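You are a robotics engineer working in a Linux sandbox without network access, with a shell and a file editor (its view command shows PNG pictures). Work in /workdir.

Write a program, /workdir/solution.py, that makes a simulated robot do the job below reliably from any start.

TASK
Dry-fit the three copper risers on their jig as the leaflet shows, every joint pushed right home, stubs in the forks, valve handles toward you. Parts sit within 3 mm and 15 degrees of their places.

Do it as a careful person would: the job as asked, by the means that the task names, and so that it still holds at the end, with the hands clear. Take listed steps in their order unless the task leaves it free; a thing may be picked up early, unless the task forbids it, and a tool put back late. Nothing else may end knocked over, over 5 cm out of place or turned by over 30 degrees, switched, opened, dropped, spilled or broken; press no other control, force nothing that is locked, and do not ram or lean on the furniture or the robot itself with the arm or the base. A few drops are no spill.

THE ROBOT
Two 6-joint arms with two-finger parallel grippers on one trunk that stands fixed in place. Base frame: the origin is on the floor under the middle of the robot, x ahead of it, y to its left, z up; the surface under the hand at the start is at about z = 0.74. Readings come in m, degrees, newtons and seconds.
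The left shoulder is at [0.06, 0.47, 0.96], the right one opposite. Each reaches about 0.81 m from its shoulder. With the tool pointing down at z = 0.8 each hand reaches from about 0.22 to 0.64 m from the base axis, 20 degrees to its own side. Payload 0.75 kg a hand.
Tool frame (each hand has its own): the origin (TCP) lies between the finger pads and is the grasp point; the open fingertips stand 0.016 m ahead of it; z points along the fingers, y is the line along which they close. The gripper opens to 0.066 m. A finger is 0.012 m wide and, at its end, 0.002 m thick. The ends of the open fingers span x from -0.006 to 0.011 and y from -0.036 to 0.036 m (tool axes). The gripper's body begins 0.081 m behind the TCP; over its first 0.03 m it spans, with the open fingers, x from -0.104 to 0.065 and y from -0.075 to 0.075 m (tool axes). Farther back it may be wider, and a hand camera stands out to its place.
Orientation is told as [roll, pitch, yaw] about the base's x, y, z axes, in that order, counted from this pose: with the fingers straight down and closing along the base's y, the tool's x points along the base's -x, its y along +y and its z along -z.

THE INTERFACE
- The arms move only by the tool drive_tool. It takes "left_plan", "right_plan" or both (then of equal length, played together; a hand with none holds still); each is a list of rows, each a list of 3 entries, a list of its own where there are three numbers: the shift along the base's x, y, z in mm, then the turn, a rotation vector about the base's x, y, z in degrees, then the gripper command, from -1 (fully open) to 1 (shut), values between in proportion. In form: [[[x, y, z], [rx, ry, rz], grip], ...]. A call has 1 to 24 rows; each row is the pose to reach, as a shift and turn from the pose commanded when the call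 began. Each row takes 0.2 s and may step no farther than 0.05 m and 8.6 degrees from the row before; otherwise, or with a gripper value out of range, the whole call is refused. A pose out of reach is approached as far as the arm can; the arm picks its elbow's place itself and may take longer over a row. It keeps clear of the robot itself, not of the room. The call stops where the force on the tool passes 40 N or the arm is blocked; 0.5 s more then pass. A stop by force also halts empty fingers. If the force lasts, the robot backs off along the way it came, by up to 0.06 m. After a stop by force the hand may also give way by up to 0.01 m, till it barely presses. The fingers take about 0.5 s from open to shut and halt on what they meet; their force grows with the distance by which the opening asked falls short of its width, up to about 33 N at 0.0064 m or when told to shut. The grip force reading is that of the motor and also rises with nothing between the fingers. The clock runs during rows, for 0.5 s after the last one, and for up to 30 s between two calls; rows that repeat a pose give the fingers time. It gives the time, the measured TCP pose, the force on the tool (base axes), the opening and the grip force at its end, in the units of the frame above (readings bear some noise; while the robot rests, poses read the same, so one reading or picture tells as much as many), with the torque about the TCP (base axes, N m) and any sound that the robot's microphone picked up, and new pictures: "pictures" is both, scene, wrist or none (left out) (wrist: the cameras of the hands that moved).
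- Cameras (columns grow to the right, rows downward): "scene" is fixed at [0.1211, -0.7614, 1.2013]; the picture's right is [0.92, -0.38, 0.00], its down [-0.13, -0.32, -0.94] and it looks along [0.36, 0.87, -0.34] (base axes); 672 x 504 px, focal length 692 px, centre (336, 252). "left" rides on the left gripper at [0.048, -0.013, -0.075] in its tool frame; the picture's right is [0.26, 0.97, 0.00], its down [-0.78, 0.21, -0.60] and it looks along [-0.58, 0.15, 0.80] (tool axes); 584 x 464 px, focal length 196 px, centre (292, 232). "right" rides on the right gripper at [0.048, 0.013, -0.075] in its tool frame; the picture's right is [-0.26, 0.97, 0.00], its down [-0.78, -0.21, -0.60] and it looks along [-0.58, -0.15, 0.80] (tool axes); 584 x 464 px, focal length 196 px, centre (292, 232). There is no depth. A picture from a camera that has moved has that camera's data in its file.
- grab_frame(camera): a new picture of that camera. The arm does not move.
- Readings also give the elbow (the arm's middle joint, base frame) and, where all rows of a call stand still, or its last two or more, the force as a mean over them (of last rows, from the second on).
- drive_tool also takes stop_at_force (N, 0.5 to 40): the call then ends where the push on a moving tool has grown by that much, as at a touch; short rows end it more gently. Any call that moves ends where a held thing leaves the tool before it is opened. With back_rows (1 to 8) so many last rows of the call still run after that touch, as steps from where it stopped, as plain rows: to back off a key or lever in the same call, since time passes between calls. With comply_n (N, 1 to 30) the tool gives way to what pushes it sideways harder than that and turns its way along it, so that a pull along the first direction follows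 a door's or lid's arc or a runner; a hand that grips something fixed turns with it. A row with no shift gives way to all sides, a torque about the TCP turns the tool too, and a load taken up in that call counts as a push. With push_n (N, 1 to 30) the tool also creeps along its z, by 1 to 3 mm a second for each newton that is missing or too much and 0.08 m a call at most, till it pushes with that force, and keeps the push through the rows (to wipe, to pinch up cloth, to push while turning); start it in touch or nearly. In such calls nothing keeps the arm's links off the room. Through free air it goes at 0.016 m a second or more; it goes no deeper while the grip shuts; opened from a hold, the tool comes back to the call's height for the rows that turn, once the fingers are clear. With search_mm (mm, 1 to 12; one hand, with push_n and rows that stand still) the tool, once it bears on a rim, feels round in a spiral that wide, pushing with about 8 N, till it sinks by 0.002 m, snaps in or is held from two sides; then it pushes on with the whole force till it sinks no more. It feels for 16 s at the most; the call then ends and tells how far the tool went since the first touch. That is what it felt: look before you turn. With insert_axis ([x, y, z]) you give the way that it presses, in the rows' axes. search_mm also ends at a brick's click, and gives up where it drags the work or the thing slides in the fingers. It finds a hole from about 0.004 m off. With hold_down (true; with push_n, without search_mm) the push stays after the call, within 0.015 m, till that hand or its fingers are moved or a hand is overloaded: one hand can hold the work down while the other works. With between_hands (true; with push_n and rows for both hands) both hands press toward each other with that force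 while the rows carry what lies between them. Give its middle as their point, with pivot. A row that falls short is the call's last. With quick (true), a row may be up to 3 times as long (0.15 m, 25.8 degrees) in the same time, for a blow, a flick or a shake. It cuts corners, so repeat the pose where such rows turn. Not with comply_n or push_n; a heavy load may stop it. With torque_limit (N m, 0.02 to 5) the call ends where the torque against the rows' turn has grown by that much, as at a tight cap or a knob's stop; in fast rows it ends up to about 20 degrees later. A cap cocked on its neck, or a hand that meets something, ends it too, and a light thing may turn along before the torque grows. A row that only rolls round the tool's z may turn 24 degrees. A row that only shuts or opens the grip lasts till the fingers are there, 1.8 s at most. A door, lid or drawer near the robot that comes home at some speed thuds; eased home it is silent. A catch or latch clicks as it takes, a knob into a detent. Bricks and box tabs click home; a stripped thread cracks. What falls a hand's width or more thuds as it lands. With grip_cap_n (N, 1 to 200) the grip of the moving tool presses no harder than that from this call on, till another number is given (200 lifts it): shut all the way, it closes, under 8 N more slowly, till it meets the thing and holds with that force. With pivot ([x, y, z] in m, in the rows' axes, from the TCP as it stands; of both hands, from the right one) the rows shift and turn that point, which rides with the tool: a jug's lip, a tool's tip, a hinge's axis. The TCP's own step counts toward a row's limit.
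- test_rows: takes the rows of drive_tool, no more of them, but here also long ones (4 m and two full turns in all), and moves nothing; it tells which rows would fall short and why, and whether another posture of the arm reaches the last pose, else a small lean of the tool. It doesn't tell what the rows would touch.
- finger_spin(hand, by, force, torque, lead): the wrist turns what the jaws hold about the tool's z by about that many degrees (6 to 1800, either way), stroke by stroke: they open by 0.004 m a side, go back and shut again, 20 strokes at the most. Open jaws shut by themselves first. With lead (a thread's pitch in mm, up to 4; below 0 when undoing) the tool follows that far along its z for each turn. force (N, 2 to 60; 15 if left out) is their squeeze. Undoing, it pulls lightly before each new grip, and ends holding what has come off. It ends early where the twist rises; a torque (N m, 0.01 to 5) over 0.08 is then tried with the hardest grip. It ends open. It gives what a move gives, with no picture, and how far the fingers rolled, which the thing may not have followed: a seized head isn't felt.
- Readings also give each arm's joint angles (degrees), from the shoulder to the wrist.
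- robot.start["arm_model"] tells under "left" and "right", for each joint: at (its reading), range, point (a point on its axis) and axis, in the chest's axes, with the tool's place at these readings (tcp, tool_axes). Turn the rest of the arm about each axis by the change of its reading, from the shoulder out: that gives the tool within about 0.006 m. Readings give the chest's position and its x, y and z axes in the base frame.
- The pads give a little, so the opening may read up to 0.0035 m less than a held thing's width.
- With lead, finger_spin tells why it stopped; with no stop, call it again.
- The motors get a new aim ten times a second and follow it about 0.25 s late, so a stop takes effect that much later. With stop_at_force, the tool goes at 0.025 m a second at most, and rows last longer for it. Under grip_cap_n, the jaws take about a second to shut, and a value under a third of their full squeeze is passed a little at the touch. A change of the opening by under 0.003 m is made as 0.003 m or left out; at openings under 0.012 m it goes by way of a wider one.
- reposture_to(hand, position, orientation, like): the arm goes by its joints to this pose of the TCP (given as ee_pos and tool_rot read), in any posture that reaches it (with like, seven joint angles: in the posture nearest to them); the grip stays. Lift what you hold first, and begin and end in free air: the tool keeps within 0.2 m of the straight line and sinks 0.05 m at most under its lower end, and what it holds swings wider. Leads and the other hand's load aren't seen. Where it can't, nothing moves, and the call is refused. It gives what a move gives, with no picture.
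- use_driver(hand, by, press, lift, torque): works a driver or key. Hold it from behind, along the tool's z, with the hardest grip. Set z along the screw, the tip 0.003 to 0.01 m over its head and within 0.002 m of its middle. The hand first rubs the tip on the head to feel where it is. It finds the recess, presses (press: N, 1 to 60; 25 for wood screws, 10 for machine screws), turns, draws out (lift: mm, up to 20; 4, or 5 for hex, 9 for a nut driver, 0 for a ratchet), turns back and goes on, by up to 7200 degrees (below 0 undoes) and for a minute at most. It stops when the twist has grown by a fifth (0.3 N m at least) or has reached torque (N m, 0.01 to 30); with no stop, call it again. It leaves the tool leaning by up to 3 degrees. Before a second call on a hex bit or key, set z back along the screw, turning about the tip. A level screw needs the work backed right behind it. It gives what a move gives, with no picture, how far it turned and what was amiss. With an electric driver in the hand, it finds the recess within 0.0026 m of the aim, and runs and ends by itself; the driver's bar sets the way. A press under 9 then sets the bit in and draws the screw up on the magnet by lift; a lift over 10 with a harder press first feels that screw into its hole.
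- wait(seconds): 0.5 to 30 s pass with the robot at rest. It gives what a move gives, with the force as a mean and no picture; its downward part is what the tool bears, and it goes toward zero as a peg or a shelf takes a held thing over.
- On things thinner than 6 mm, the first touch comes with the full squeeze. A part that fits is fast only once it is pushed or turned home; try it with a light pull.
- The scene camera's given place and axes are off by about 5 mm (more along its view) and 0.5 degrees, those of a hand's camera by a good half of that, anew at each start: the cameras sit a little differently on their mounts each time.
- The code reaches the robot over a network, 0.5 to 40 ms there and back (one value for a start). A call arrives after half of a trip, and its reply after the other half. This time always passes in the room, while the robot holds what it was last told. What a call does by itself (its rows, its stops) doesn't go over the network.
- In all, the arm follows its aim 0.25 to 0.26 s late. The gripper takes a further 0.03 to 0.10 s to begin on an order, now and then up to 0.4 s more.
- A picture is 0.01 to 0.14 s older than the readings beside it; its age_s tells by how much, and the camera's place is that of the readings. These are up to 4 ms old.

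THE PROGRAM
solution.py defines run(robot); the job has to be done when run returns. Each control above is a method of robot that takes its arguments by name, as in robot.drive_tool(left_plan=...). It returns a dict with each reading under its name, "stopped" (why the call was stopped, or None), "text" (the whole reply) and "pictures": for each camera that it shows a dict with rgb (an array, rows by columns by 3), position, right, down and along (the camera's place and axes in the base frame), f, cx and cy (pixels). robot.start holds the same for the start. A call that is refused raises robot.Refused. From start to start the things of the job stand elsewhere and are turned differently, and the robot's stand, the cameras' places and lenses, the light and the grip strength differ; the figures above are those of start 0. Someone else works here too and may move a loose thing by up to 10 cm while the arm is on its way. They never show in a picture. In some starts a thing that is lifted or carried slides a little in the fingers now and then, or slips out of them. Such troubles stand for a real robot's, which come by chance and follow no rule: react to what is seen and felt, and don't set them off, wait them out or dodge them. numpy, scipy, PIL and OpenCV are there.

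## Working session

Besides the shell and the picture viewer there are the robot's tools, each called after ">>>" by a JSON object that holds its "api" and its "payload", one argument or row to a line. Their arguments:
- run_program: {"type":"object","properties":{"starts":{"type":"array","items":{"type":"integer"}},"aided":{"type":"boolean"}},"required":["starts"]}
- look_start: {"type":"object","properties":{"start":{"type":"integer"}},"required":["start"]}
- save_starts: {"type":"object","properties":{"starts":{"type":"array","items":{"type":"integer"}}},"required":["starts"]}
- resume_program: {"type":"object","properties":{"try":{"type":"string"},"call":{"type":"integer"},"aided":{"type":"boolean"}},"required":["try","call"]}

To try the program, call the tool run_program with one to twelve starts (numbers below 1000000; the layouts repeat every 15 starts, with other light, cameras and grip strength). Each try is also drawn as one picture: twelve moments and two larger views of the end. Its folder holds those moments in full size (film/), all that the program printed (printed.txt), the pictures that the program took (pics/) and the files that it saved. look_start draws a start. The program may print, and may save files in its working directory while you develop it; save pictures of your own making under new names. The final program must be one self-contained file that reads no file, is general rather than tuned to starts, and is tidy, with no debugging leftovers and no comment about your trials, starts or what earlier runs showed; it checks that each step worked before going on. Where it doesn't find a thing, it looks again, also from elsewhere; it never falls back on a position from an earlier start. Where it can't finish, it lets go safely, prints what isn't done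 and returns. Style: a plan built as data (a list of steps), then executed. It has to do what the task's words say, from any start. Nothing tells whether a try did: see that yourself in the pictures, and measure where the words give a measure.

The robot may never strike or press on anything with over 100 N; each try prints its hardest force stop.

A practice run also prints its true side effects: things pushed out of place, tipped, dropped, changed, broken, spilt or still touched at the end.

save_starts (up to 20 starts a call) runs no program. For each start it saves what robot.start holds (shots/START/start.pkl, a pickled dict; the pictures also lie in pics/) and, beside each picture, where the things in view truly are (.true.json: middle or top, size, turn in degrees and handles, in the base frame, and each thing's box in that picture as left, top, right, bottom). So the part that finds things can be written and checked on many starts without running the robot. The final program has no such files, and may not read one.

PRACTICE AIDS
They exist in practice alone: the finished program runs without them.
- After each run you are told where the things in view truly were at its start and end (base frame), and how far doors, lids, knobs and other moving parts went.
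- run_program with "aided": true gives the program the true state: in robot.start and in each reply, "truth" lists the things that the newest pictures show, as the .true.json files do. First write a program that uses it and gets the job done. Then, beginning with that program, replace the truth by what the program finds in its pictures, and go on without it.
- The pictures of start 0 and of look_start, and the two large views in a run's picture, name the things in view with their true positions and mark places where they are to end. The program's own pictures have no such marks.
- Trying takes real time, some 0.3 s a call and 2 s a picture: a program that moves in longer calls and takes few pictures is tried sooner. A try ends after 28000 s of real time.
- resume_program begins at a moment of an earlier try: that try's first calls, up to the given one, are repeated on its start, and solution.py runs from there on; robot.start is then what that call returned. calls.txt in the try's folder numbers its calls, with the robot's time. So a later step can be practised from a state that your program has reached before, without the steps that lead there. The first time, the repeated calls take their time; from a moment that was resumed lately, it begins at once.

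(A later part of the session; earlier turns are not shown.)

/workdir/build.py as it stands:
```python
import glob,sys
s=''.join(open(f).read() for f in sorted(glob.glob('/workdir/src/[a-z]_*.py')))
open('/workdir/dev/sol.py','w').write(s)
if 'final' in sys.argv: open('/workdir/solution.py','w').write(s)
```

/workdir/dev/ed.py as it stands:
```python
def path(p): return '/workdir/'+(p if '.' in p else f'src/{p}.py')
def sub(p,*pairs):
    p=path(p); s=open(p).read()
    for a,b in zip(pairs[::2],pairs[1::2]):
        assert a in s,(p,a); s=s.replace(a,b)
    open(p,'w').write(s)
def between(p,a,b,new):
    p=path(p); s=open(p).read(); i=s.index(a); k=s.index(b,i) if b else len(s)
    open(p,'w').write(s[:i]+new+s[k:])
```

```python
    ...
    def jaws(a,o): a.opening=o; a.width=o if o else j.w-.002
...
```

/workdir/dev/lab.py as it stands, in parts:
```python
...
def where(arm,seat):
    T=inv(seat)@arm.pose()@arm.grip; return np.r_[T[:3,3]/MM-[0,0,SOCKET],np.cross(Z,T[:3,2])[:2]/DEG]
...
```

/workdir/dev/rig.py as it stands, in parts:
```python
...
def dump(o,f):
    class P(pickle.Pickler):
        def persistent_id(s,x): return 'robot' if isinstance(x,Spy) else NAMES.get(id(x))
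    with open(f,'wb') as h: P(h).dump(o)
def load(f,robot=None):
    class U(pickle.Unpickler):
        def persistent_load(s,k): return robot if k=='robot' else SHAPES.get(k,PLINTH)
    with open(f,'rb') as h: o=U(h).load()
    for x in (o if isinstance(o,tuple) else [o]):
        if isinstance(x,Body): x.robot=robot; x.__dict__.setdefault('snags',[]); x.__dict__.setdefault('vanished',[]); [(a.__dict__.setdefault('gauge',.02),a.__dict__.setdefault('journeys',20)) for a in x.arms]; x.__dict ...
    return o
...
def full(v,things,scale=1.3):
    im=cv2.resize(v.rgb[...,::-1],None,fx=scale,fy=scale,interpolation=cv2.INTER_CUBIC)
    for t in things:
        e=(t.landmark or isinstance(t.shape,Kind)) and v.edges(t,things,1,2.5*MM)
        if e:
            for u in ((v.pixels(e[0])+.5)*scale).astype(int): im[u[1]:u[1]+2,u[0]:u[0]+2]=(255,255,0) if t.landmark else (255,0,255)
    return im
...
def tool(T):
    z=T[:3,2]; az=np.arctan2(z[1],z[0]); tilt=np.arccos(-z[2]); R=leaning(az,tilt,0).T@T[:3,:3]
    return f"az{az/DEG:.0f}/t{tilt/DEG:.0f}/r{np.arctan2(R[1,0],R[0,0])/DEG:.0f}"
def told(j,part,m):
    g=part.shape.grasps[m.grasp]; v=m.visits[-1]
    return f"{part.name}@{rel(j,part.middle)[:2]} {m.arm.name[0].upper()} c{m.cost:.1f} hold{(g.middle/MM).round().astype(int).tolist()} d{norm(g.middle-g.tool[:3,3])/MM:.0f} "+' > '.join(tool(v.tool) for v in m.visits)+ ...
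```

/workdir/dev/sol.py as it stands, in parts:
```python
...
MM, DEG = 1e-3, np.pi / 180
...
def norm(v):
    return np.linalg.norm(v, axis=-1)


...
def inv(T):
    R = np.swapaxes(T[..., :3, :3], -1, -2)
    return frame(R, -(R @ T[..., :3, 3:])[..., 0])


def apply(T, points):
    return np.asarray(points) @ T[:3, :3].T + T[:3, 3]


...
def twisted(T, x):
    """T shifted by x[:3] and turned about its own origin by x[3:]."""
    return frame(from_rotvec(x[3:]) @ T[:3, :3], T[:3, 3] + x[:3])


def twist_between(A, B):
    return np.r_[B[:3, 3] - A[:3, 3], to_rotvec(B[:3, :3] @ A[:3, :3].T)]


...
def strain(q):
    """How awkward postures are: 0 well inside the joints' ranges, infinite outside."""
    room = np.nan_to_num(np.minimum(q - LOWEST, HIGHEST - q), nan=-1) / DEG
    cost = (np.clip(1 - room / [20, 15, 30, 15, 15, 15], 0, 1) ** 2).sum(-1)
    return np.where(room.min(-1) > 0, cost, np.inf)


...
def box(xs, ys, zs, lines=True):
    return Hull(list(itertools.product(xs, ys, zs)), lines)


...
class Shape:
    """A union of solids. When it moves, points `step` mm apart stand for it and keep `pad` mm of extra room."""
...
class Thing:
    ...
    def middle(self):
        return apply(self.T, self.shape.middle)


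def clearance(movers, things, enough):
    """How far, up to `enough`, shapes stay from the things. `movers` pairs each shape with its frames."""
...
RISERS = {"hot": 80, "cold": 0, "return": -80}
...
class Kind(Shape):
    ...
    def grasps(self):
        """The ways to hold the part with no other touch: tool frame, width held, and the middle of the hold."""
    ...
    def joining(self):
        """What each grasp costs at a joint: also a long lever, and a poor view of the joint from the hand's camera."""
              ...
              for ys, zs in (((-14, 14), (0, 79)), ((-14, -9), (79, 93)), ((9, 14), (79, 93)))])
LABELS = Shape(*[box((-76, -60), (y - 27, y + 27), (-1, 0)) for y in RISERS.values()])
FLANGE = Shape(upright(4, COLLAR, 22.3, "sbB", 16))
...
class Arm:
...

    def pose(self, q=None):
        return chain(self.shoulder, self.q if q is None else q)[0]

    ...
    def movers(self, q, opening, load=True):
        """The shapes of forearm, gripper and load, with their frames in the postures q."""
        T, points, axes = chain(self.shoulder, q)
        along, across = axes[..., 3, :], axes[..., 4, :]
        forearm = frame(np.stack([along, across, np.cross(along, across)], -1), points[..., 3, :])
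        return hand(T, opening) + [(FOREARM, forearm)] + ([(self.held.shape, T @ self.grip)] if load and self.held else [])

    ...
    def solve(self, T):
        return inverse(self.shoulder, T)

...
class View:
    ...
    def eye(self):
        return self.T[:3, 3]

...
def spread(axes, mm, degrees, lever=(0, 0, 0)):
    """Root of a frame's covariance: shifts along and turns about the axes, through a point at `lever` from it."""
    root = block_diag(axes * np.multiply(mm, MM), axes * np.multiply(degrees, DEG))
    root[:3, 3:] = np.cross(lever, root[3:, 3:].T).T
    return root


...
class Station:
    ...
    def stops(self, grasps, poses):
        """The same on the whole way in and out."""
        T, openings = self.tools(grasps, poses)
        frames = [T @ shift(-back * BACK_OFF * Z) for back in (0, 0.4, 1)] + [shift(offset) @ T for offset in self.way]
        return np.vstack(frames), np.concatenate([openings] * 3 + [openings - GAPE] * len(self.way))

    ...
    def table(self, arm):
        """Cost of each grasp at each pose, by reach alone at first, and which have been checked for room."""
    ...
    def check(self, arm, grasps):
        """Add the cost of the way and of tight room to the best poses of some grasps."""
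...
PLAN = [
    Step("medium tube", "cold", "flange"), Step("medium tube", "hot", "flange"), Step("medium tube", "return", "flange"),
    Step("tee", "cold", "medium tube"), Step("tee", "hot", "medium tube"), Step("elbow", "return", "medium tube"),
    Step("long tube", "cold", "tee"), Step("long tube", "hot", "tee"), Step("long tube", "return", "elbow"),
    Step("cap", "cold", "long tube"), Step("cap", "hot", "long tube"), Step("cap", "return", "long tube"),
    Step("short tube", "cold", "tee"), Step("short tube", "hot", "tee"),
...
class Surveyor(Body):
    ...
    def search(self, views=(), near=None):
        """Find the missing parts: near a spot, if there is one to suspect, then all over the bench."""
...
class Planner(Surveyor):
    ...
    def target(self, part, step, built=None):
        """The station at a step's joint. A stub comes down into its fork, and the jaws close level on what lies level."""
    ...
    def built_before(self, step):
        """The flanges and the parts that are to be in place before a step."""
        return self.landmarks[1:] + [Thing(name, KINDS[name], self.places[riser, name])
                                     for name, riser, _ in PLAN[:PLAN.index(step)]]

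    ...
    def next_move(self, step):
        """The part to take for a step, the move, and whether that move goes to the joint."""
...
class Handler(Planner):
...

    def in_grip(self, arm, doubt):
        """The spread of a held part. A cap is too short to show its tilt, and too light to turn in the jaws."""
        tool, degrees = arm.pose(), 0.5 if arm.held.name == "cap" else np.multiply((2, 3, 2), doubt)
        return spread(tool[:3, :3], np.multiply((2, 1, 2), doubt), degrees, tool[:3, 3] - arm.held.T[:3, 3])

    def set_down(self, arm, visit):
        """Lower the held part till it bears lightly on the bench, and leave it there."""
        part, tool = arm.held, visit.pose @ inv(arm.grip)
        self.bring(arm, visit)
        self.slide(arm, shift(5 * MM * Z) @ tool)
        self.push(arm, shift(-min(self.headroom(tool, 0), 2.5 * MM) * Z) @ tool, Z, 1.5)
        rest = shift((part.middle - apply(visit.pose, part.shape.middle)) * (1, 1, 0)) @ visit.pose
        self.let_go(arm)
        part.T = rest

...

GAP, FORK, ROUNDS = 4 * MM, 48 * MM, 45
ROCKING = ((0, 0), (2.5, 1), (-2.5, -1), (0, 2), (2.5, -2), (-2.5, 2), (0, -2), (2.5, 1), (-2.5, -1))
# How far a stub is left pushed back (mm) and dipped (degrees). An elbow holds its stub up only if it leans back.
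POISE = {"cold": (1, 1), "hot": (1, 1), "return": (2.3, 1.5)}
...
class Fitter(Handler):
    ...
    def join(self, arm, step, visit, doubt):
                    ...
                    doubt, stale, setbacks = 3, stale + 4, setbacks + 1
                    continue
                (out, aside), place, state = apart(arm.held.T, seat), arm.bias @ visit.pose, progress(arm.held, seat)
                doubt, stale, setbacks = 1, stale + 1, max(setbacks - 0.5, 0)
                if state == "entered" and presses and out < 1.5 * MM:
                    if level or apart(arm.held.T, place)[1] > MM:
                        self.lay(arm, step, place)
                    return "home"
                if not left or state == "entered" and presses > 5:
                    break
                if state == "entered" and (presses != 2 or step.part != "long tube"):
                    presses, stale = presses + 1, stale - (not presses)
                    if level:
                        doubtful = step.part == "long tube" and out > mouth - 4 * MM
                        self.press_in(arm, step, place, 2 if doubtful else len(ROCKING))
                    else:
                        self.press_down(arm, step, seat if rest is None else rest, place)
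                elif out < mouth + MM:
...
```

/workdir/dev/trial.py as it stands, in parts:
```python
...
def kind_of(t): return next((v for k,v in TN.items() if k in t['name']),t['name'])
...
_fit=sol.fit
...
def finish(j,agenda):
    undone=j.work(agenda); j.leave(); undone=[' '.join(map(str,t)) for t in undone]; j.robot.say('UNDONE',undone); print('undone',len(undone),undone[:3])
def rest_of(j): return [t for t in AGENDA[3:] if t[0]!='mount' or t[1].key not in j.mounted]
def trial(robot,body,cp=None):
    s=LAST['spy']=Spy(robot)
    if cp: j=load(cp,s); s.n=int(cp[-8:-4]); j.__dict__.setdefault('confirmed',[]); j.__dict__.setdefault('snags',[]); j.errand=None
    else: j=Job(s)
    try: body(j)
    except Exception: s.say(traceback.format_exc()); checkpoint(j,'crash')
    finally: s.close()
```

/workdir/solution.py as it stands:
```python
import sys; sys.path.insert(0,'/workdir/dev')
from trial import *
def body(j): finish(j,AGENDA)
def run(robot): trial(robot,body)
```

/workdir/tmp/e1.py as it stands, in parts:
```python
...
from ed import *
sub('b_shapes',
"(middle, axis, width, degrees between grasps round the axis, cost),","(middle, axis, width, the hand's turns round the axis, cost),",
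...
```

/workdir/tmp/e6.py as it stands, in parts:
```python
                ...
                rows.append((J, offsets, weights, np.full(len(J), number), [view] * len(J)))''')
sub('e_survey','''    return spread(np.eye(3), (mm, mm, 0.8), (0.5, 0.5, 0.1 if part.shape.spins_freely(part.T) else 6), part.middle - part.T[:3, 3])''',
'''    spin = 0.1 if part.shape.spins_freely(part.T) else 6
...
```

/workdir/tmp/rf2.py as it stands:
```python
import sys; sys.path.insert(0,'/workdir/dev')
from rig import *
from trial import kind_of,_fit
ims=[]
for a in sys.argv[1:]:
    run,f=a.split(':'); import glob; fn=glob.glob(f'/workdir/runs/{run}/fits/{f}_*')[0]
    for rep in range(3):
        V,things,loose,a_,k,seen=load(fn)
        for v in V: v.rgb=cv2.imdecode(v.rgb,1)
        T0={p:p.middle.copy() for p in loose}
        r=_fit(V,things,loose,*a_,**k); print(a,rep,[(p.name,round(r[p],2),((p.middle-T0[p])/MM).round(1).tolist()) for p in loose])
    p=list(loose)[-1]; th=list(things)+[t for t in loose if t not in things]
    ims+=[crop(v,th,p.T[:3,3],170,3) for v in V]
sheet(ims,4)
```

```bash
cd /workdir && cat > tmp/d3.py <<'EOF'
import sys; sys.path.insert(0,'/workdir/dev')
from rig import *
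j=load('/workdir/runs/048_start64/cp0131.pkl'); j.loose=[p for p in j.loose if p.name=='medium tube'][:1]; p=j.loose[0]
for step in PLAN[:3]:
  for a in j.arms:
    s=j.target(p,step,j.built_before(step)); G=p.shape.grasps; n=len(G)
    for _ in range(22): s.check(a,np.arange(n)); c,k=s.table(a); 
    c,k=s.table(a); tot=np.where(k,c,np.inf)+p.shape.joining[:,None]
    print(step,a.name)
    for i in np.argsort(tot,axis=None)[:9 if step.riser=='cold' else 3]:
        g,q=np.unravel_index(i,tot.shape); T,o=s.stops(np.array([g]),np.array([q])); Q=a.solve(T); mv=a.movers(Q,o,False)
        R=np.array([clearance([m],s.fixed,7*MM) for m in mv])/MM
        print(f'   {tot[g,q]:.1f} join {p.shape.joining[g]:.1f} hold {G.middle[g,2]/MM:.0f}',tool(T[0]),'room',R.min(0).round(1),'by',R.min(1).round(1),'strain',strain(Q).max().round(1))
EOF
OMP_NUM_THREADS=1 python3 tmp/d3.py | cut -c1-200
```

```text
medium tube of the cold riser left
   10.6 join 7.1 hold 59 az-66/t50/r180 room [3.  5.  7.  2.3 5.  7. ] by [2.3 3.  7.  7. ] strain 0.2
   12.9 join 7.1 hold 59 az-60/t50/r180 room [0.4 3.7 7.  0.8 5.1 7. ] by [0.8 0.4 7.  7. ] strain 0.1
   13.3 join 6.5 hold 59 az-66/t50/r180 room [0.4 4.5 7.  1.7 1.9 4.8] by [1.7 0.4 7.  7. ] strain 0.4
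   13.8 join 11.4 hold 62 az-66/t50/r180 room [3.9 7.  7.  4.8 5.  7. ] by [4.8 3.9 7.  7. ] strain 0.1
   14.3 join 11.0 hold 62 az-66/t50/r180 room [2.8 5.9 7.  3.2 3.8 7. ] by [3.2 2.8 7.  7. ] strain 0.2
   14.5 join 7.4 hold 59 az-60/t40/r180 room [1.2 4.3 7.  3.5 6.6 7. ] by [3.5 1.2 7.  7. ] strain 0.5
   15.6 join 7.4 hold 59 az-66/t40/r180 room [3.5 7.  7.  5.6 7.  7. ] by [5.6 3.5 7.  7. ] strain 1.1
   15.6 join 10.8 hold 62 az-66/t50/r180 room [1.7 5.2 7.  1.7 1.9 7. ] by [1.7 1.9 7.  7. ] strain 0.3
   16.2 join 6.9 hold 52 az-66/t40/r180 room [1.9 5.7 7.  3.3 7.  7. ] by [3.3 1.9 7.  7. ] strain 1.1
medium tube of the cold riser right
   12.1 join 6.6 hold 52 az66/t50/r-180 room [1.  1.5 5.4 1.  1.  6.4] by [1.  7.  1.5 7. ] strain 0.3
   12.6 join 7.1 hold 59 az66/t50/r-180 room [1.  5.  7.  1.  5.1 7. ] by [1. 7. 3. 7.] strain 0.3
   13.1 join 7.1 hold 59 az60/t50/r-180 room [0.4 3.7 7.  2.3 5.6 7. ] by [2.3 7.  0.4 7. ] strain 0.1
   16.0 join 11.4 hold 62 az60/t50/r-180 room [1.2 4.3 7.  3.3 6.3 7. ] by [3.3 7.  1.2 7. ] strain 0.1
   16.5 join 7.4 hold 59 az60/t40/r-180 room [1.2 4.3 7.  3.5 6.6 7. ] by [5.6 7.  1.2 7. ] strain 0.9
   16.8 join 11.4 hold 62 az66/t50/r-180 room [1.  7.  7.  1.  6.4 7. ] by [1.  7.  3.9 7. ] strain 0.2
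   17.5 join 11.0 hold 62 az60/t50/r-180 room [0.2 3.2 7.  3.1 5.2 7. ] by [3.2 7.  0.2 7. ] strain 0.1
   19.8 join 7.0 hold 59 az60/t40/r-180 room [0.1 3.5 7.  2.5 5.2 7. ] by [2.6 7.  0.1 7. ] strain 1.1
   20.3 join 11.6 hold 62 az60/t40/r-180 room [1.6 5.  7.  5.  7.  7. ] by [7.  7.  1.6 7. ] strain 0.9
medium tube of the hot riser left
   3.4 join 2.1 hold 31 az-78/t60/r-0 room [5.6 7.  7.  7.  7.  7. ] by [7.  7.  5.6 7. ] strain 0.2
   3.5 join 2.2 hold 24 az-72/t60/r-0 room [3.9 7.  7.  4.7 6.8 7. ] by [7.  4.7 3.9 7. ] strain 0.1
   3.5 join 2.5 hold 38 az-72/t70/r-0 room [5.  7.  7.  6.2 7.  7. ] by [6.2 7.  5.  6.9] strain 0.1
medium tube of the hot riser right
   inf join 3.7 hold 59 az179/t170/r-179 room [7. 7. 7. 7. 7. 7.] by [7. 7. 7. 7.] strain inf
   inf join 3.7 hold 59 az-174/t170/r-179 room [7. 7. 7. 7. 7. 7.] by [7. 7. 7. 7.] strain inf
   inf join 3.7 hold 59 az-168/t170/r-179 room [7. 7. 7. 7. 7. 7.] by [7. 7. 7. 7.] strain inf
medium tube of the return riser left
   34.5 join 11.1 hold 62 az-54/t60/r180 room [-1.6  0.8  3.1 -1.8 -1.6  4.1] by [-1.8 -1.6  0.8  7. ] strain 1.6
   inf join 8.8 hold 62 az33/t180/r-80 room [7. 7. 7. 7. 7. 7.] by [7. 7. 7. 7.] strain inf
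   inf join 8.8 hold 62 az33/t180/r-74 room [7. 7. 7. 7. 7. 7.] by [7. 7. 7. 7.] strain inf
medium tube of the return riser right
   3.2 join 2.1 hold 31 az72/t70/r0 room [5.  7.  7.  5.2 7.  7. ] by [5.2 5.  7.  7. ] strain 0.2
   3.5 join 2.5 hold 31 az72/t70/r0 room [6.6 7.  7.  6.6 7.  7. ] by [6.6 6.6 7.  7. ] strain 0.2
   3.6 join 2.1 hold 31 az78/t60/r0 room [5.6 7.  7.  7.  7.  7. ] by [7.  5.6 7.  7. ] strain 0.3
```

```bash
cd /workdir && python3 - <<'EOF' | cut -c1-200
import pickle,numpy as np
np.set_printoptions(precision=1,suppress=True)
R=pickle.load(open('tmp/evA.pkl','rb'))+pickle.load(open('tmp/evB.pkl','rb'))
for r in R:
    if 'start64' in r['f'] and 140<int(r['f'][8:12])<300 and 'meas' in r['f']: print(r['f'],*[f"{r[v][1][1]:.2f} {r[v][1][3]}" for v in('old','new')],sep='   ')
EOF
OMP_NUM_THREADS=1 python3 tmp/rf2.py 048_start64:0145 048_start64:0149 048_start64:0159 048_start64:0163 2>&1 | cut -c1-200
```

```text
start64:0145_measure   0.72 [-0.2  1.4 -0.3]   0.75 [-0.   2.4 -0.6]
start64:0149_measure   0.71 [0.3 0.  0.3]   0.76 [ 0.2 -0.8  0.8]
start64:0155_measure   0.77 [-0.4  0.5  0.3]   0.78 [-0.6 -0.7  0.8]
start64:0159_measure   0.77 [-0.3  4.2  1.7]   0.80 [-0.3  1.3  1.3]
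start64:0163_measure   0.69 [0.7 2.2 0.6]   0.67 [ 0.3  3.7 -1.5]
start64:0175_measure   0.58 [ 1.4  2.9 -0.7]   0.62 [ 0.9  4.4 -1.4]
start64:0179_measure   0.71 [ 0.8  1.8 -0.4]   0.73 [0.2 0.2 0.4]
start64:0183_measure   0.74 [ 0.1  1.6 -1.1]   0.76 [ 0.6  3.1 -1.5]
start64:0197_measure   0.63 [-0.4  1.1 -1.2]   0.77 [-0.7 -0.2 -1.4]
start64:0202_measure   0.71 [ 1.3  1.6 -0.3]   0.74 [ 1.4  2.1 -0.4]
start64:0218_measure   0.48 [1.8 1.1 2.8]   0.79 [ 2.1 -0.1 -0.2]
start64:0222_measure   0.63 [1.  0.3 0.4]   0.73 [ 1.  -0.1 -0.3]
start64:0226_measure   0.76 [1.4 0.3 0.3]   0.81 [ 0.3 -0.3  0.3]
start64:0231_measure   0.72 [ 0.3  1.7 -1.1]   0.75 [ 0.2  2.1 -1.2]
start64:0238_measure   0.76 [-0.  -0.6 -0.4]   0.83 [-0.8 -1.  -0.6]
start64:0244_measure   0.84 [-0.1  0.1 -0.8]   0.84 [-0.1  0.1 -0.8]
start64:0251_measure   0.85 [-0.2 -0.1 -0.3]   0.85 [-0.2 -0.1 -0.3]
start64:0258_measure   0.79 [-0.2 -0.4 -0.7]   0.80 [-0.2 -0.4 -0.7]
start64:0264_measure   0.80 [ 0.1 -0.9 -1.2]   0.80 [ 0.1 -0.9 -1.2]
start64:0268_measure   0.78 [-0.1 -0.   0.2]   0.78 [-0.1 -0.   0.2]
start64:0280_measure   0.78 [ 0.2 -0.4 -0. ]   0.79 [ 0.3 -0.8  0.1]
start64:0290_measure   0.78 [-0.  -0.9  0.7]   0.78 [-0.  -0.9  0.7]
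start64:0294_measure   0.79 [ 0.3 -0.3 -0.4]   0.79 [ 0.3 -0.3 -0.4]
048_start64:0145 0 [('flange', np.float64(0.69), [-0.1, 0.1, 0.3]), ('medium tube', np.float64(0.77), [0.9, -0.7, 2.3])]
048_start64:0145 1 [('flange', np.float64(0.7), [-0.1, 0.1, 0.3]), ('medium tube', np.float64(0.74), [1.1, 1.6, 1.5])]
048_start64:0145 2 [('flange', np.float64(0.7), [-0.1, 0.1, 0.3]), ('medium tube', np.float64(0.74), [1.1, 1.7, 1.5])]
048_start64:0149 0 [('flange', np.float64(0.7), [-0.1, 0.1, 0.2]), ('medium tube', np.float64(0.77), [0.1, -2.4, 1.0])]
048_start64:0149 1 [('flange', np.float64(0.7), [-0.1, 0.0, 0.2]), ('medium tube', np.float64(0.76), [0.1, -2.4, 1.0])]
048_start64:0149 2 [('flange', np.float64(0.71), [-0.1, 0.1, 0.2]), ('medium tube', np.float64(0.77), [0.1, -2.4, 1.0])]
048_start64:0159 0 [('flange', np.float64(0.69), [-0.1, -0.1, 0.2]), ('medium tube', np.float64(0.8), [1.0, -0.3, 0.6])]
048_start64:0159 1 [('flange', np.float64(0.69), [-0.1, -0.1, 0.2]), ('medium tube', np.float64(0.8), [1.0, -0.2, 0.6])]
048_start64:0159 2 [('flange', np.float64(0.69), [-0.1, -0.1, 0.2]), ('medium tube', np.float64(0.8), [1.0, -0.2, 0.6])]
048_start64:0163 0 [('flange', np.float64(0.66), [-0.1, 0.1, 0.2]), ('medium tube', np.float64(0.64), [0.3, -0.0, -2.3])]
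048_start64:0163 1 [('flange', np.float64(0.65), [-0.1, 0.1, 0.2]), ('medium tube', np.float64(0.67), [-0.3, -0.2, -2.2])]
048_start64:0163 2 [('flange', np.float64(0.65), [-0.1, 0.1, 0.2]), ('medium tube', np.float64(0.67), [-0.3, -0.2, -2.2])]
```

View /workdir/tmp/m.png

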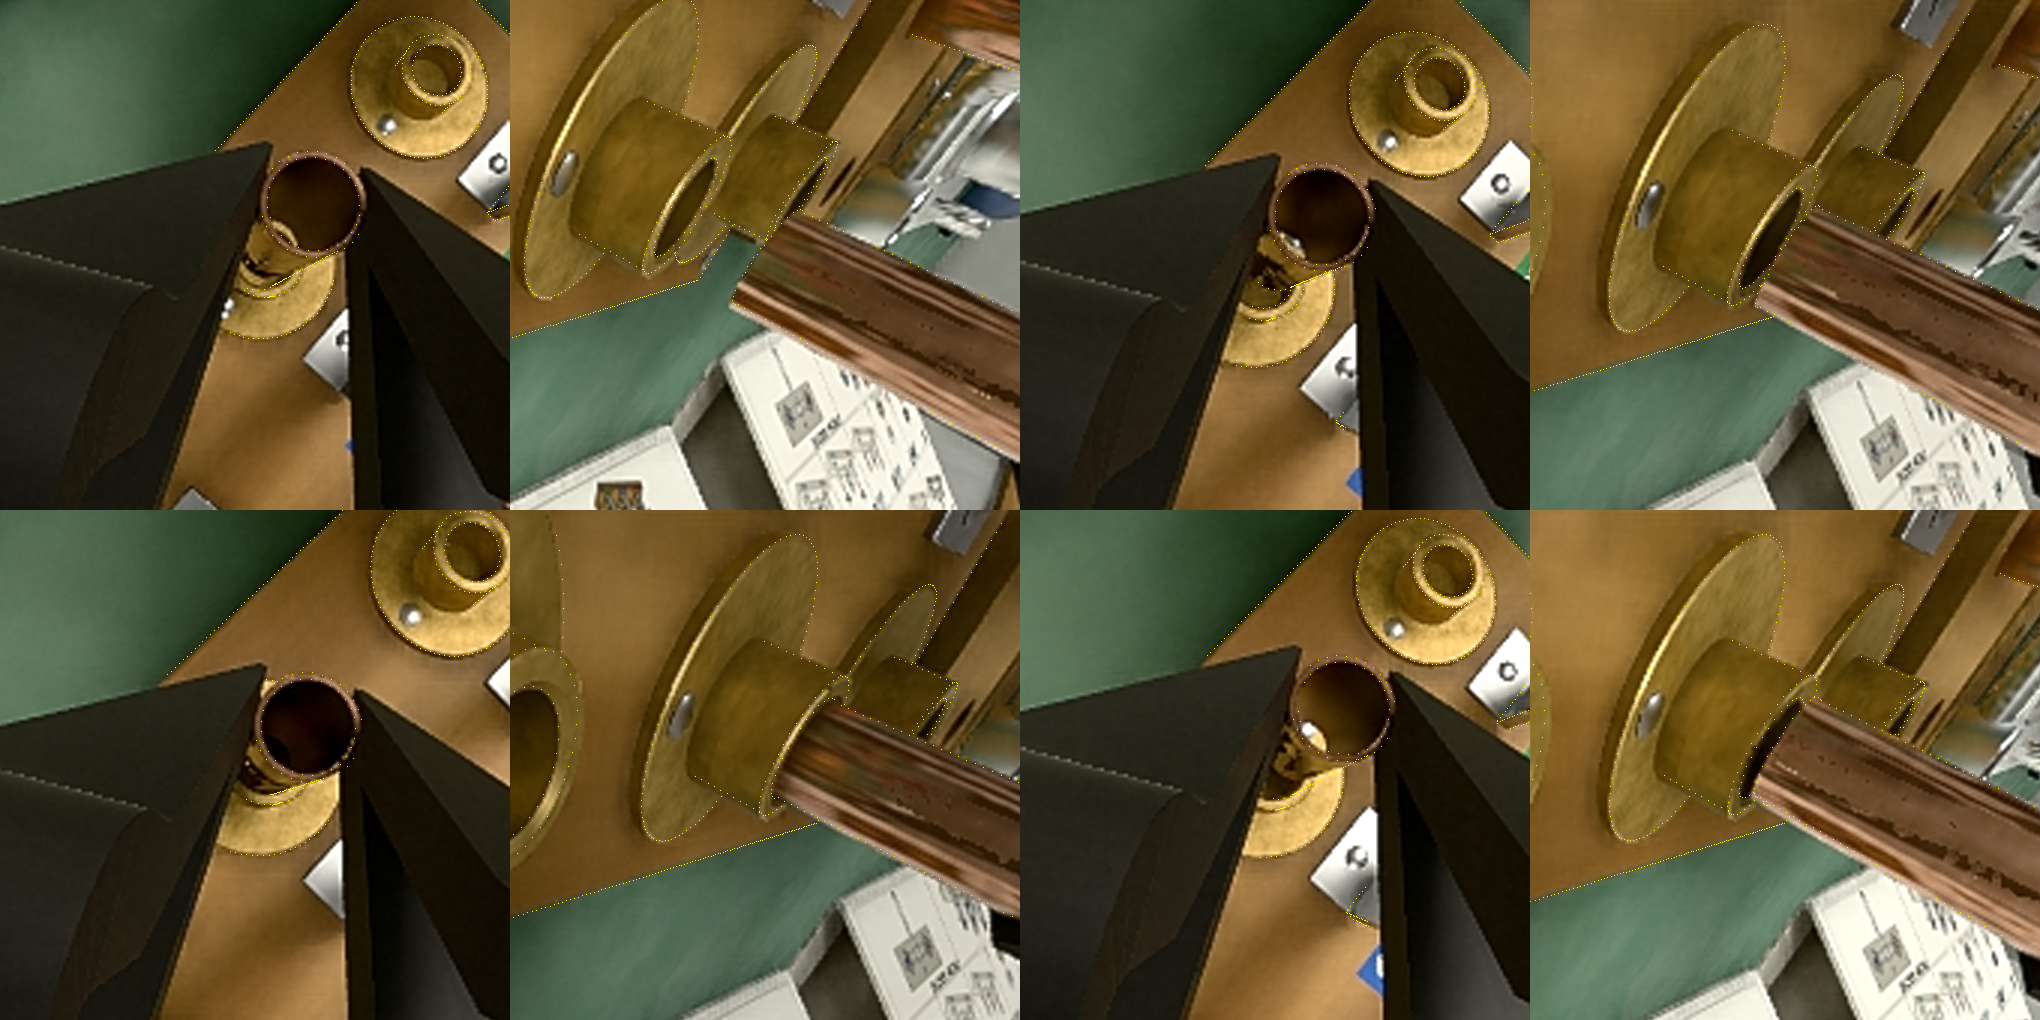

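```bash
cd /workdir && cat > tmp/slp.py <<'EOF'
import glob,re,sys,numpy as np,collections
np.set_printoptions(precision=1,suppress=True)
D=collections.defaultdict(list); F=collections.defaultdict(list)
for f in sorted(glob.glob('/workdir/runs/04[2-9]_*/exp.txt')):
    name=None
    for l in open(f):
        m=re.match(r'\[(\d+) \d+s\] take (.*?)@',l)
        if m: name=m[2]; k=0
        m=re.search(r'meas \[.*slip \[(.*?)\] \[(.*?)\]',l)
        if m and name:
            v=np.array((m[1]+' '+m[2]).split(),float); D[name].append(v); k+=1
            if k==1: F[name].append(v)
for n in D:
    for t,A in(('first',np.array(F[n])),('all',np.array(D[n]))): print(f'{n:12s}{t:6s}',len(A),'p68',np.percentile(abs(A),68,axis=0),'p95',np.percentile(abs(A),95,axis=0),'max',abs(A).max(0))
EOF
python3 tmp/slp.py
```

```text
medium tube first  71 p68 [1.2 0.4 1.4 0.6 1.  0. ] p95 [2.3 1.6 3.3 1.  2.  1. ] max [4.  3.4 6.1 2.  3.  2. ]
medium tube all    369 p68 [1.7 0.6 1.7 1.  2.  1. ] p95 [32.6  9.2  9.8  3.  24.6  7. ] max [34.1 11.  12.   6.  31.  11. ]
tee         first  46 p68 [0.7 0.6 1.  1.  1.  1. ] p95 [1.3 1.  2.7 2.  2.  2. ] max [1.7 1.1 4.7 3.  3.  2. ]
tee         all    199 p68 [0.9 0.6 1.4 1.  1.  1. ] p95 [1.7 1.  3.1 2.1 2.1 2. ] max [3.3 1.7 8.  3.  5.  3. ]
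elbow       first  24 p68 [1.  0.4 0.8 1.  1.  1. ] p95 [1.6 0.9 1.4 2.8 2.8 2. ] max [1.7 0.9 1.6 3.  3.  2. ]
elbow       all    99 p68 [1.3 0.5 1.  2.  2.  1. ] p95 [1.8 0.9 1.8 3.  4.  2.1] max [2.3 1.  3.8 3.  5.  3. ]
long tube   first  69 p68 [0.8 0.5 1.2 0.  1.  1. ] p95 [2.  1.2 3.  1.  1.  1. ] max [3.7 2.9 4.3 2.  2.  1. ]
long tube   all    366 p68 [0.9 0.4 1.5 1.  1.  1. ] p95 [2.5 1.1 3.4 2.  3.  1. ] max [5.6 3.1 5.3 3.  4.  4. ]
cap         first  58 p68 [0.8 0.3 1.1 0.  0.  0. ] p95 [1.3 0.6 2.2 2.  2.  1.1] max [1.6 1.  3.  4.  3.  4. ]
cap         all    331 p68 [1.1 0.3 1.3 1.  1.  1. ] p95 [1.6 0.9 2.7 4.  8.  3. ] max [3.3 5.  3.9 8.  9.  5. ]
short tube  first  31 p68 [0.8 0.4 0.9 1.  1.  0.4] p95 [2.  0.6 1.7 1.  2.  1. ] max [2.2 0.6 3.6 2.  2.  1. ]
short tube  all    142 p68 [1.1 0.4 1.1 1.  1.  1. ] p95 [2.5 0.7 2.3 2.  3.  2. ] max [3.8 1.3 5.1 3.  5.  2. ]
blue valve  first  15 p68 [0.6 0.5 0.9 1.  1.  0. ] p95 [1.4 0.6 1.9 2.3 2.  1. ] max [2.  0.7 2.6 3.  2.  1. ]
blue valve  all    63 p68 [0.6 0.5 0.8 2.  1.  1. ] p95 [2.  0.9 2.5 3.  3.8 1. ] max [3.2 1.1 3.5 3.  5.  1. ]
red valve   first  13 p68 [0.8 0.3 1.  1.  1.  0. ] p95 [1.3 0.7 2.  1.4 1.4 1. ] max [1.4 0.7 2.3 2.  2.  1. ]
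red valve   all    55 p68 [1.1 0.4 1.2 1.  1.  0. ] p95 [1.5 0.7 2.3 2.  2.  1. ] max [1.7 0.8 2.5 2.  2.  1. ]
arrester    first  26 p68 [0.7 0.7 1.2 1.  1.  1. ] p95 [1.3 0.9 2.5 1.  3.  1. ] max [1.6 1.  2.7 1.  3.  1. ]
arrester    all    151 p68 [1.3 0.7 1.6 1.  2.  1. ] p95 [3.  1.6 3.5 2.  5.5 2. ] max [ 3.6  2.1  6.3  5.  10.   2. ]
```

```bash
cd /workdir && cat > tmp/e2.py <<'EOF'
import sys; sys.path.insert(0,'/workdir/dev')
from ed import *
sub('c_arms','''    def pose(self, q=None):
''','''    def slip(self):
        """How far the held part has shifted and turned in the jaws, in the tool's axes."""
        return twist_between(np.eye(4), self.grip @ self.held.shape.grasps.tool[self.grasp])

    def pose(self, q=None):
''')
between('h_work','    def in_grip(self, arm, doubt):','    def set_down','''    def in_grip(self, arm, doubt):
        """Put a held part half way back to square between the pads, to be fitted from there. Gives its spread.

        A cap is too short to show its tilt, and too light to turn in the jaws.
        """
        part, tool = arm.held, arm.pose()
        part.T = tool @ twisted(np.eye(4), arm.slip() * (1, 0.5, 1, 0.5, 1, 0.5)) @ inv(part.shape.grasps.tool[arm.grasp])
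        degrees = 0.5 if part.name == "cap" else np.multiply((1.2, 3, 1.2) if part.shape.round else (2, 3, 2), doubt)
        return spread(tool[:3, :3], np.multiply((2, 0.6, 2), doubt), degrees, tool[:3, 3] - part.T[:3, 3])

''')
sub('h_work','''                if not left or state == "entered" and presses > 5:
''','''                if not left or state == "entered" and presses > 5 or (norm(arm.slip().reshape(2, 3)) > SLIPPED).any():
''',"GAP, FORK, ROUNDS = 4 * MM, 48 * MM, 45\n","GAP, FORK, ROUNDS = 4 * MM, 48 * MM, 45\nSLIPPED = (10 * MM, 12 * DEG)\n")
sub('b_shapes','LABELS = Shape(*[box((-76, -60), (y - 27, y + 27), (-1, 0)) for y in RISERS.values()])',
 'PLATES = Shape(*[box(xs, (y - half, y + half), (-1, 0)) for y in RISERS.values()\n                 for xs, half in (((-76, -60), 27), ((-48, -28), 14))])')
sub('e_survey','LABELS','PLATES')
EOF
python3 tmp/e2.py && python3 build.py && grep -n LABELS dev/*.py tmp/*.py | head -3; cat > tmp/ev4.py <<'EOF'
import sys; sys.path.insert(0,'/workdir/dev')
from rig import *
import glob
from trial import kind_of,_fit
R=[]
for run in sys.argv[2:]:
    for f in sorted(glob.glob(f'/workdir/runs/{run}/fits/*measure*')):
        row={'f':run[4:]+':'+os.path.basename(f)[:-4]}
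        for name in('old','new'):
            V,things,loose,a,k,seen=load(f)
            for v in V: v.rgb=cv2.imdecode(v.rgb,1)
            t=list(loose)[1]
            if name=='new': loose[t]=loose[t]*((1,.6,1,.6,1,.6) if t.shape.round and t.name!='cap' else (1,.6,1,1,1,1))
            jig=next(t for t in things if t.name=='jig').T; p=jig[:3,3]/MM; o=np.array([round((p[0]-545)/50)*50+545,round(p[1]/50)*50,758])
            r=_fit(V,things,loose,*a,**k); out=[]
            for t in loose:
                est=apply(inv(jig),t.middle)/MM; C=[np.array(s['centre'])*1e3-o for s in seen if kind_of(s)==t.name]
                d=min((est-c for c in C),key=norm,default=np.full(3,99.))
                out.append((t.name,r[t],est,d if norm(d)<12 else np.full(3,np.nan)))
            row[name]=out
        R.append(row)
pickle.dump(R,open(sys.argv[1],'wb'))
EOF
grep -n "LABELS\|def load\|def dump\|persistent" dev/rig.py | head
```

```text
tmp/e2.py:24:sub('b_shapes','LABELS = Shape(*[box((-76, -60), (y - 27, y + 27), (-1, 0)) for y in RISERS.values()])',
tmp/e2.py:26:sub('e_survey','LABELS','PLATES')
tmp/sol_048.py:511:LABELS = Shape(*[box((-76, -60), (y - 27, y + 27), (-1, 0)) for y in RISERS.values()])
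8:def dump(o,f):
10:        def persistent_id(s,x): return 'robot' if isinstance(x,Spy) else NAMES.get(id(x))
12:def load(f,robot=None):
14:        def persistent_load(s,k): return robot if k=='robot' else SHAPES.get(k,PLINTH)
```

```bash
cd /workdir && (OMP_NUM_THREADS=1 python3 tmp/ev4.py tmp/evC.pkl 048_start64 048_start70 > tmp/evC.txt 2>&1 &); OMP_NUM_THREADS=1 timeout 550 python3 tmp/ev4.py tmp/evD.pkl 048_start73 048_start69; sleep 45; cat tmp/evC.txt; python3 - <<'EOF' | cut -c1-200
import pickle,numpy as np
np.set_printoptions(precision=1,suppress=True); n=np.linalg.norm
S=pickle.load(open('tmp/evC.pkl','rb'))+pickle.load(open('tmp/evD.pkl','rb'))
for v in('old','new'):
    for slot in(0,1):
        e=np.array([n(r[v][slot][3]) for r in S]); s=np.array([r[v][slot][1] for r in S]); e=e[np.isfinite(e)]
        print(v,slot,len(S),'share',np.percentile(s,(5,25,50)).round(2).tolist(),'err',np.percentile(e,(50,75,90,97)).round(2).tolist())
for r in S:
    if any(n(a[2]-b[2])>1.2 for a,b in zip(r['old'],r['new'])): print(r['f'],*[f"{a[0][:6]} {a[1]:.2f}>{b[1]:.2f} {a[3]}>{b[3]}" for a,b in zip(r['old'],r['new']) if n(a[2]-b[2])>1.2])
EOF
```

```text
old 0 349 share [0.55, 0.63, 0.69] err [0.84, 1.11, 1.83, 3.39]
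old 1 349 share [0.49, 0.63, 0.72] err [0.85, 1.13, 1.48, 2.46]
new 0 349 share [0.55, 0.63, 0.69] err [0.82, 1.09, 1.78, 3.35]
new 1 349 share [0.49, 0.63, 0.72] err [0.85, 1.12, 1.52, 2.58]
start64:0175_measure medium 0.77>0.62 [ 0.3 -0.5  0.6]>[ 0.9  4.2 -1.5]
start64:0179_measure medium 0.73>0.66 [0.2 0.2 0.4]>[ 1.1  3.  -0.8]
start64:0197_measure medium 0.77>0.71 [-0.7 -0.2 -1.4]>[ 0.2  0.3 -0.5]
start64:0226_measure medium 0.81>0.78 [ 0.3 -0.3  0.3]>[1.9 0.5 0.3]
start64:1118_measure arrest 0.61>0.62 [ 1.5 -0.4  2.5]>[-0.9 -0.1  0.3]
start64:1125_measure arrest 0.54>0.58 [ 1.2 -0.3  1.7]>[-0.5 -0.3  0.1]
start70:0452_measure long t 0.61>0.66 [-2.8  0.6 -0.2]>[-0.5  0.6 -0.3]
start70:0488_measure long t 0.63>0.61 [3.3 0.5 0.7]>[-0.7  0.3  0.6]
start70:0617_measure short  0.69>0.75 [ 0.6 -1.3  0.1]>[0.3 0.1 0. ]
start70:0743_measure arrest 0.57>0.60 [nan nan nan]>[nan nan nan]
start73:0117_measure medium 0.57>0.65 [-1.   0.8  0.7]>[0.6 0.2 0.8]
start73:0131_measure medium 0.64>0.60 [0.6 0.6 0.1]>[0.  2.7 0.2]
start73:0417_measure tee 0.62>0.59 [ 0.4 -1.4 -0.1]>[0.1 0.  0.2]
start73:0844_measure short  0.59>0.58 [ 1.1 -0.5  1. ]>[ 5.5 -2.9  0.4]
start69:0594_measure elbow 0.30>0.28 [nan nan nan]>[nan nan nan]
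start69:0784_measure long t 0.66>0.66 [ 0.1 -0.   0.4]>[-3.4 -0.   0.3]
start69:0834_measure long t 0.67>0.61 [10.5  0.   1.1]>[nan nan nan]
```

```bash
cd /workdir && cat > solution.py <<'EOF'
import sys; sys.path.insert(0,'/workdir/dev')
from trial import *
def body(j): finish(j,rest_of(j))
def run(robot): trial(robot,body,'/workdir/runs/048_start63/cp0770.pkl')
EOF
sed -n 768,772p runs/048_start63/calls.txt | cut -c1-150; grep -n "^\[770 " runs/048_start63/exp.txt | cut -c1-200; OMP_NUM_THREADS=1 python3 - <<'EOF'
import sys; sys.path.insert(0,'/workdir/dev')
from trial import *
j=load('/workdir/runs/048_start63/cp0770.pkl'); print([str(t[1]) for t in rest_of(j) if t[0]=='mount'])
p,m,d=j.next_move(PLAN[15]); print(told(j,p,m),d)
EOF
```

```text
768 1662.6 s drive_tool
769 1662.6 s grab_frame
770 1681.1 s drive_tool
771 1686.9 s drive_tool
772 1686.9 s grab_frame
329:[770 2254s] search done, missing [] ['arre[622, 132, 777]', 'arre[396, 41, 778]', 'red [292, -13, 753]']
330:[770 2254s] == recovered, missing [] clock 1681 cpu 223 mem 531
331:[770 2254s] RECOVER a red valve lies where no hand can take it ['work', 'mount', 'fetch', 'next_move']
['red valve of the hot riser', 'arrester of the cold riser', 'arrester of the hot riser']
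red valve@[-252, 35] L c5.5 hold[-11, 0, 24] d8 az-95/t10/r173 > az-90/t80/r-0 True
```

>>> {"api": "resume_program", "payload": {
  "try": "048_start63",
  "call": 770,
  "aided": true
}}

```text
start 63: the program ran to its end; ended at 2037 s after 154 calls; force stops 0; side effects: none; picture: runs/049_start63/film.png
truly, at the start (base frame, m): medium cut tube middle [0.408, 0.122, 0.778], turned 90.0 degrees; medium cut tube middle [0.456, 0.168, 0.778], turned 90.0 degrees; medium cut tube middle [0.504, 0.122, 0.778], turned 90.0 degrees; bright copper tee middle [0.328, 0.077, 0.749], turned 174.0 degrees; bright copper tee middle [0.371, -0.265, 0.749], turned -176.0 degrees; bright copper elbow middle [0.407, -0.018, 0.749], turned 154.0 degrees; long cut tube middle [0.614, -0.269, 0.748], turned -14.0 degrees; bright end cap middle [0.275, 0.129, 0.747], turned 118.0 degrees; long cut tube middle [0.514, -0.245, 0.754], turned 35.0 degrees; bright end cap middle [0.266, -0.101, 0.747], turned -153.0 degrees; long cut tube middle [0.442, -0.24, 0.754], turned 0.0 degrees; bright end cap middle [0.305, -0.036, 0.747], turned 60.0 degrees; short cut tube middle [0.275, 0.228, 0.762], turned 177.0 degrees; short cut tube middle [0.309, -0.119, 0.762], turned 50.0 degrees; red-handled ball valve middle [0.443, -0.145, 0.765], turned 122.0 degrees; water hammer arrester middle [0.624, 0.128, 0.78], turned 161.0 degrees
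truly, at the end (base frame, m): medium cut tube middle [0.545, -0.05, 0.8], turned 130.0 degrees; medium cut tube middle [0.546, -0.13, 0.797], turned 104.0 degrees; medium cut tube middle [0.545, 0.03, 0.8], turned -4.0 degrees; bright copper tee middle [0.537, 0.03, 0.845], turned -90.0 degrees; bright copper tee middle [0.537, -0.05, 0.845], turned 90.0 degrees; bright copper elbow middle [0.537, -0.13, 0.836], turned 90.0 degrees; long cut tube middle [0.484, -0.129, 0.845], turned -23.0 degrees; bright end cap middle [0.444, -0.05, 0.845], turned 90.0 degrees; long cut tube middle [0.485, 0.031, 0.845], turned -104.0 degrees; bright end cap middle [0.444, 0.031, 0.845], turned 90.0 degrees; long cut tube middle [0.485, -0.05, 0.845], turned 85.0 degrees; bright end cap middle [0.442, -0.129, 0.844], turned 90.0 degrees; short cut tube middle [0.545, 0.03, 0.879], turned 43.0 degrees; short cut tube middle [0.545, -0.05, 0.879], turned -41.0 degrees; red-handled ball valve middle [0.533, 0.03, 0.914], turned -90.0 degrees; water hammer arrester middle [0.544, 0.03, 0.966], turned 118.0 degrees
undone 0 []
```

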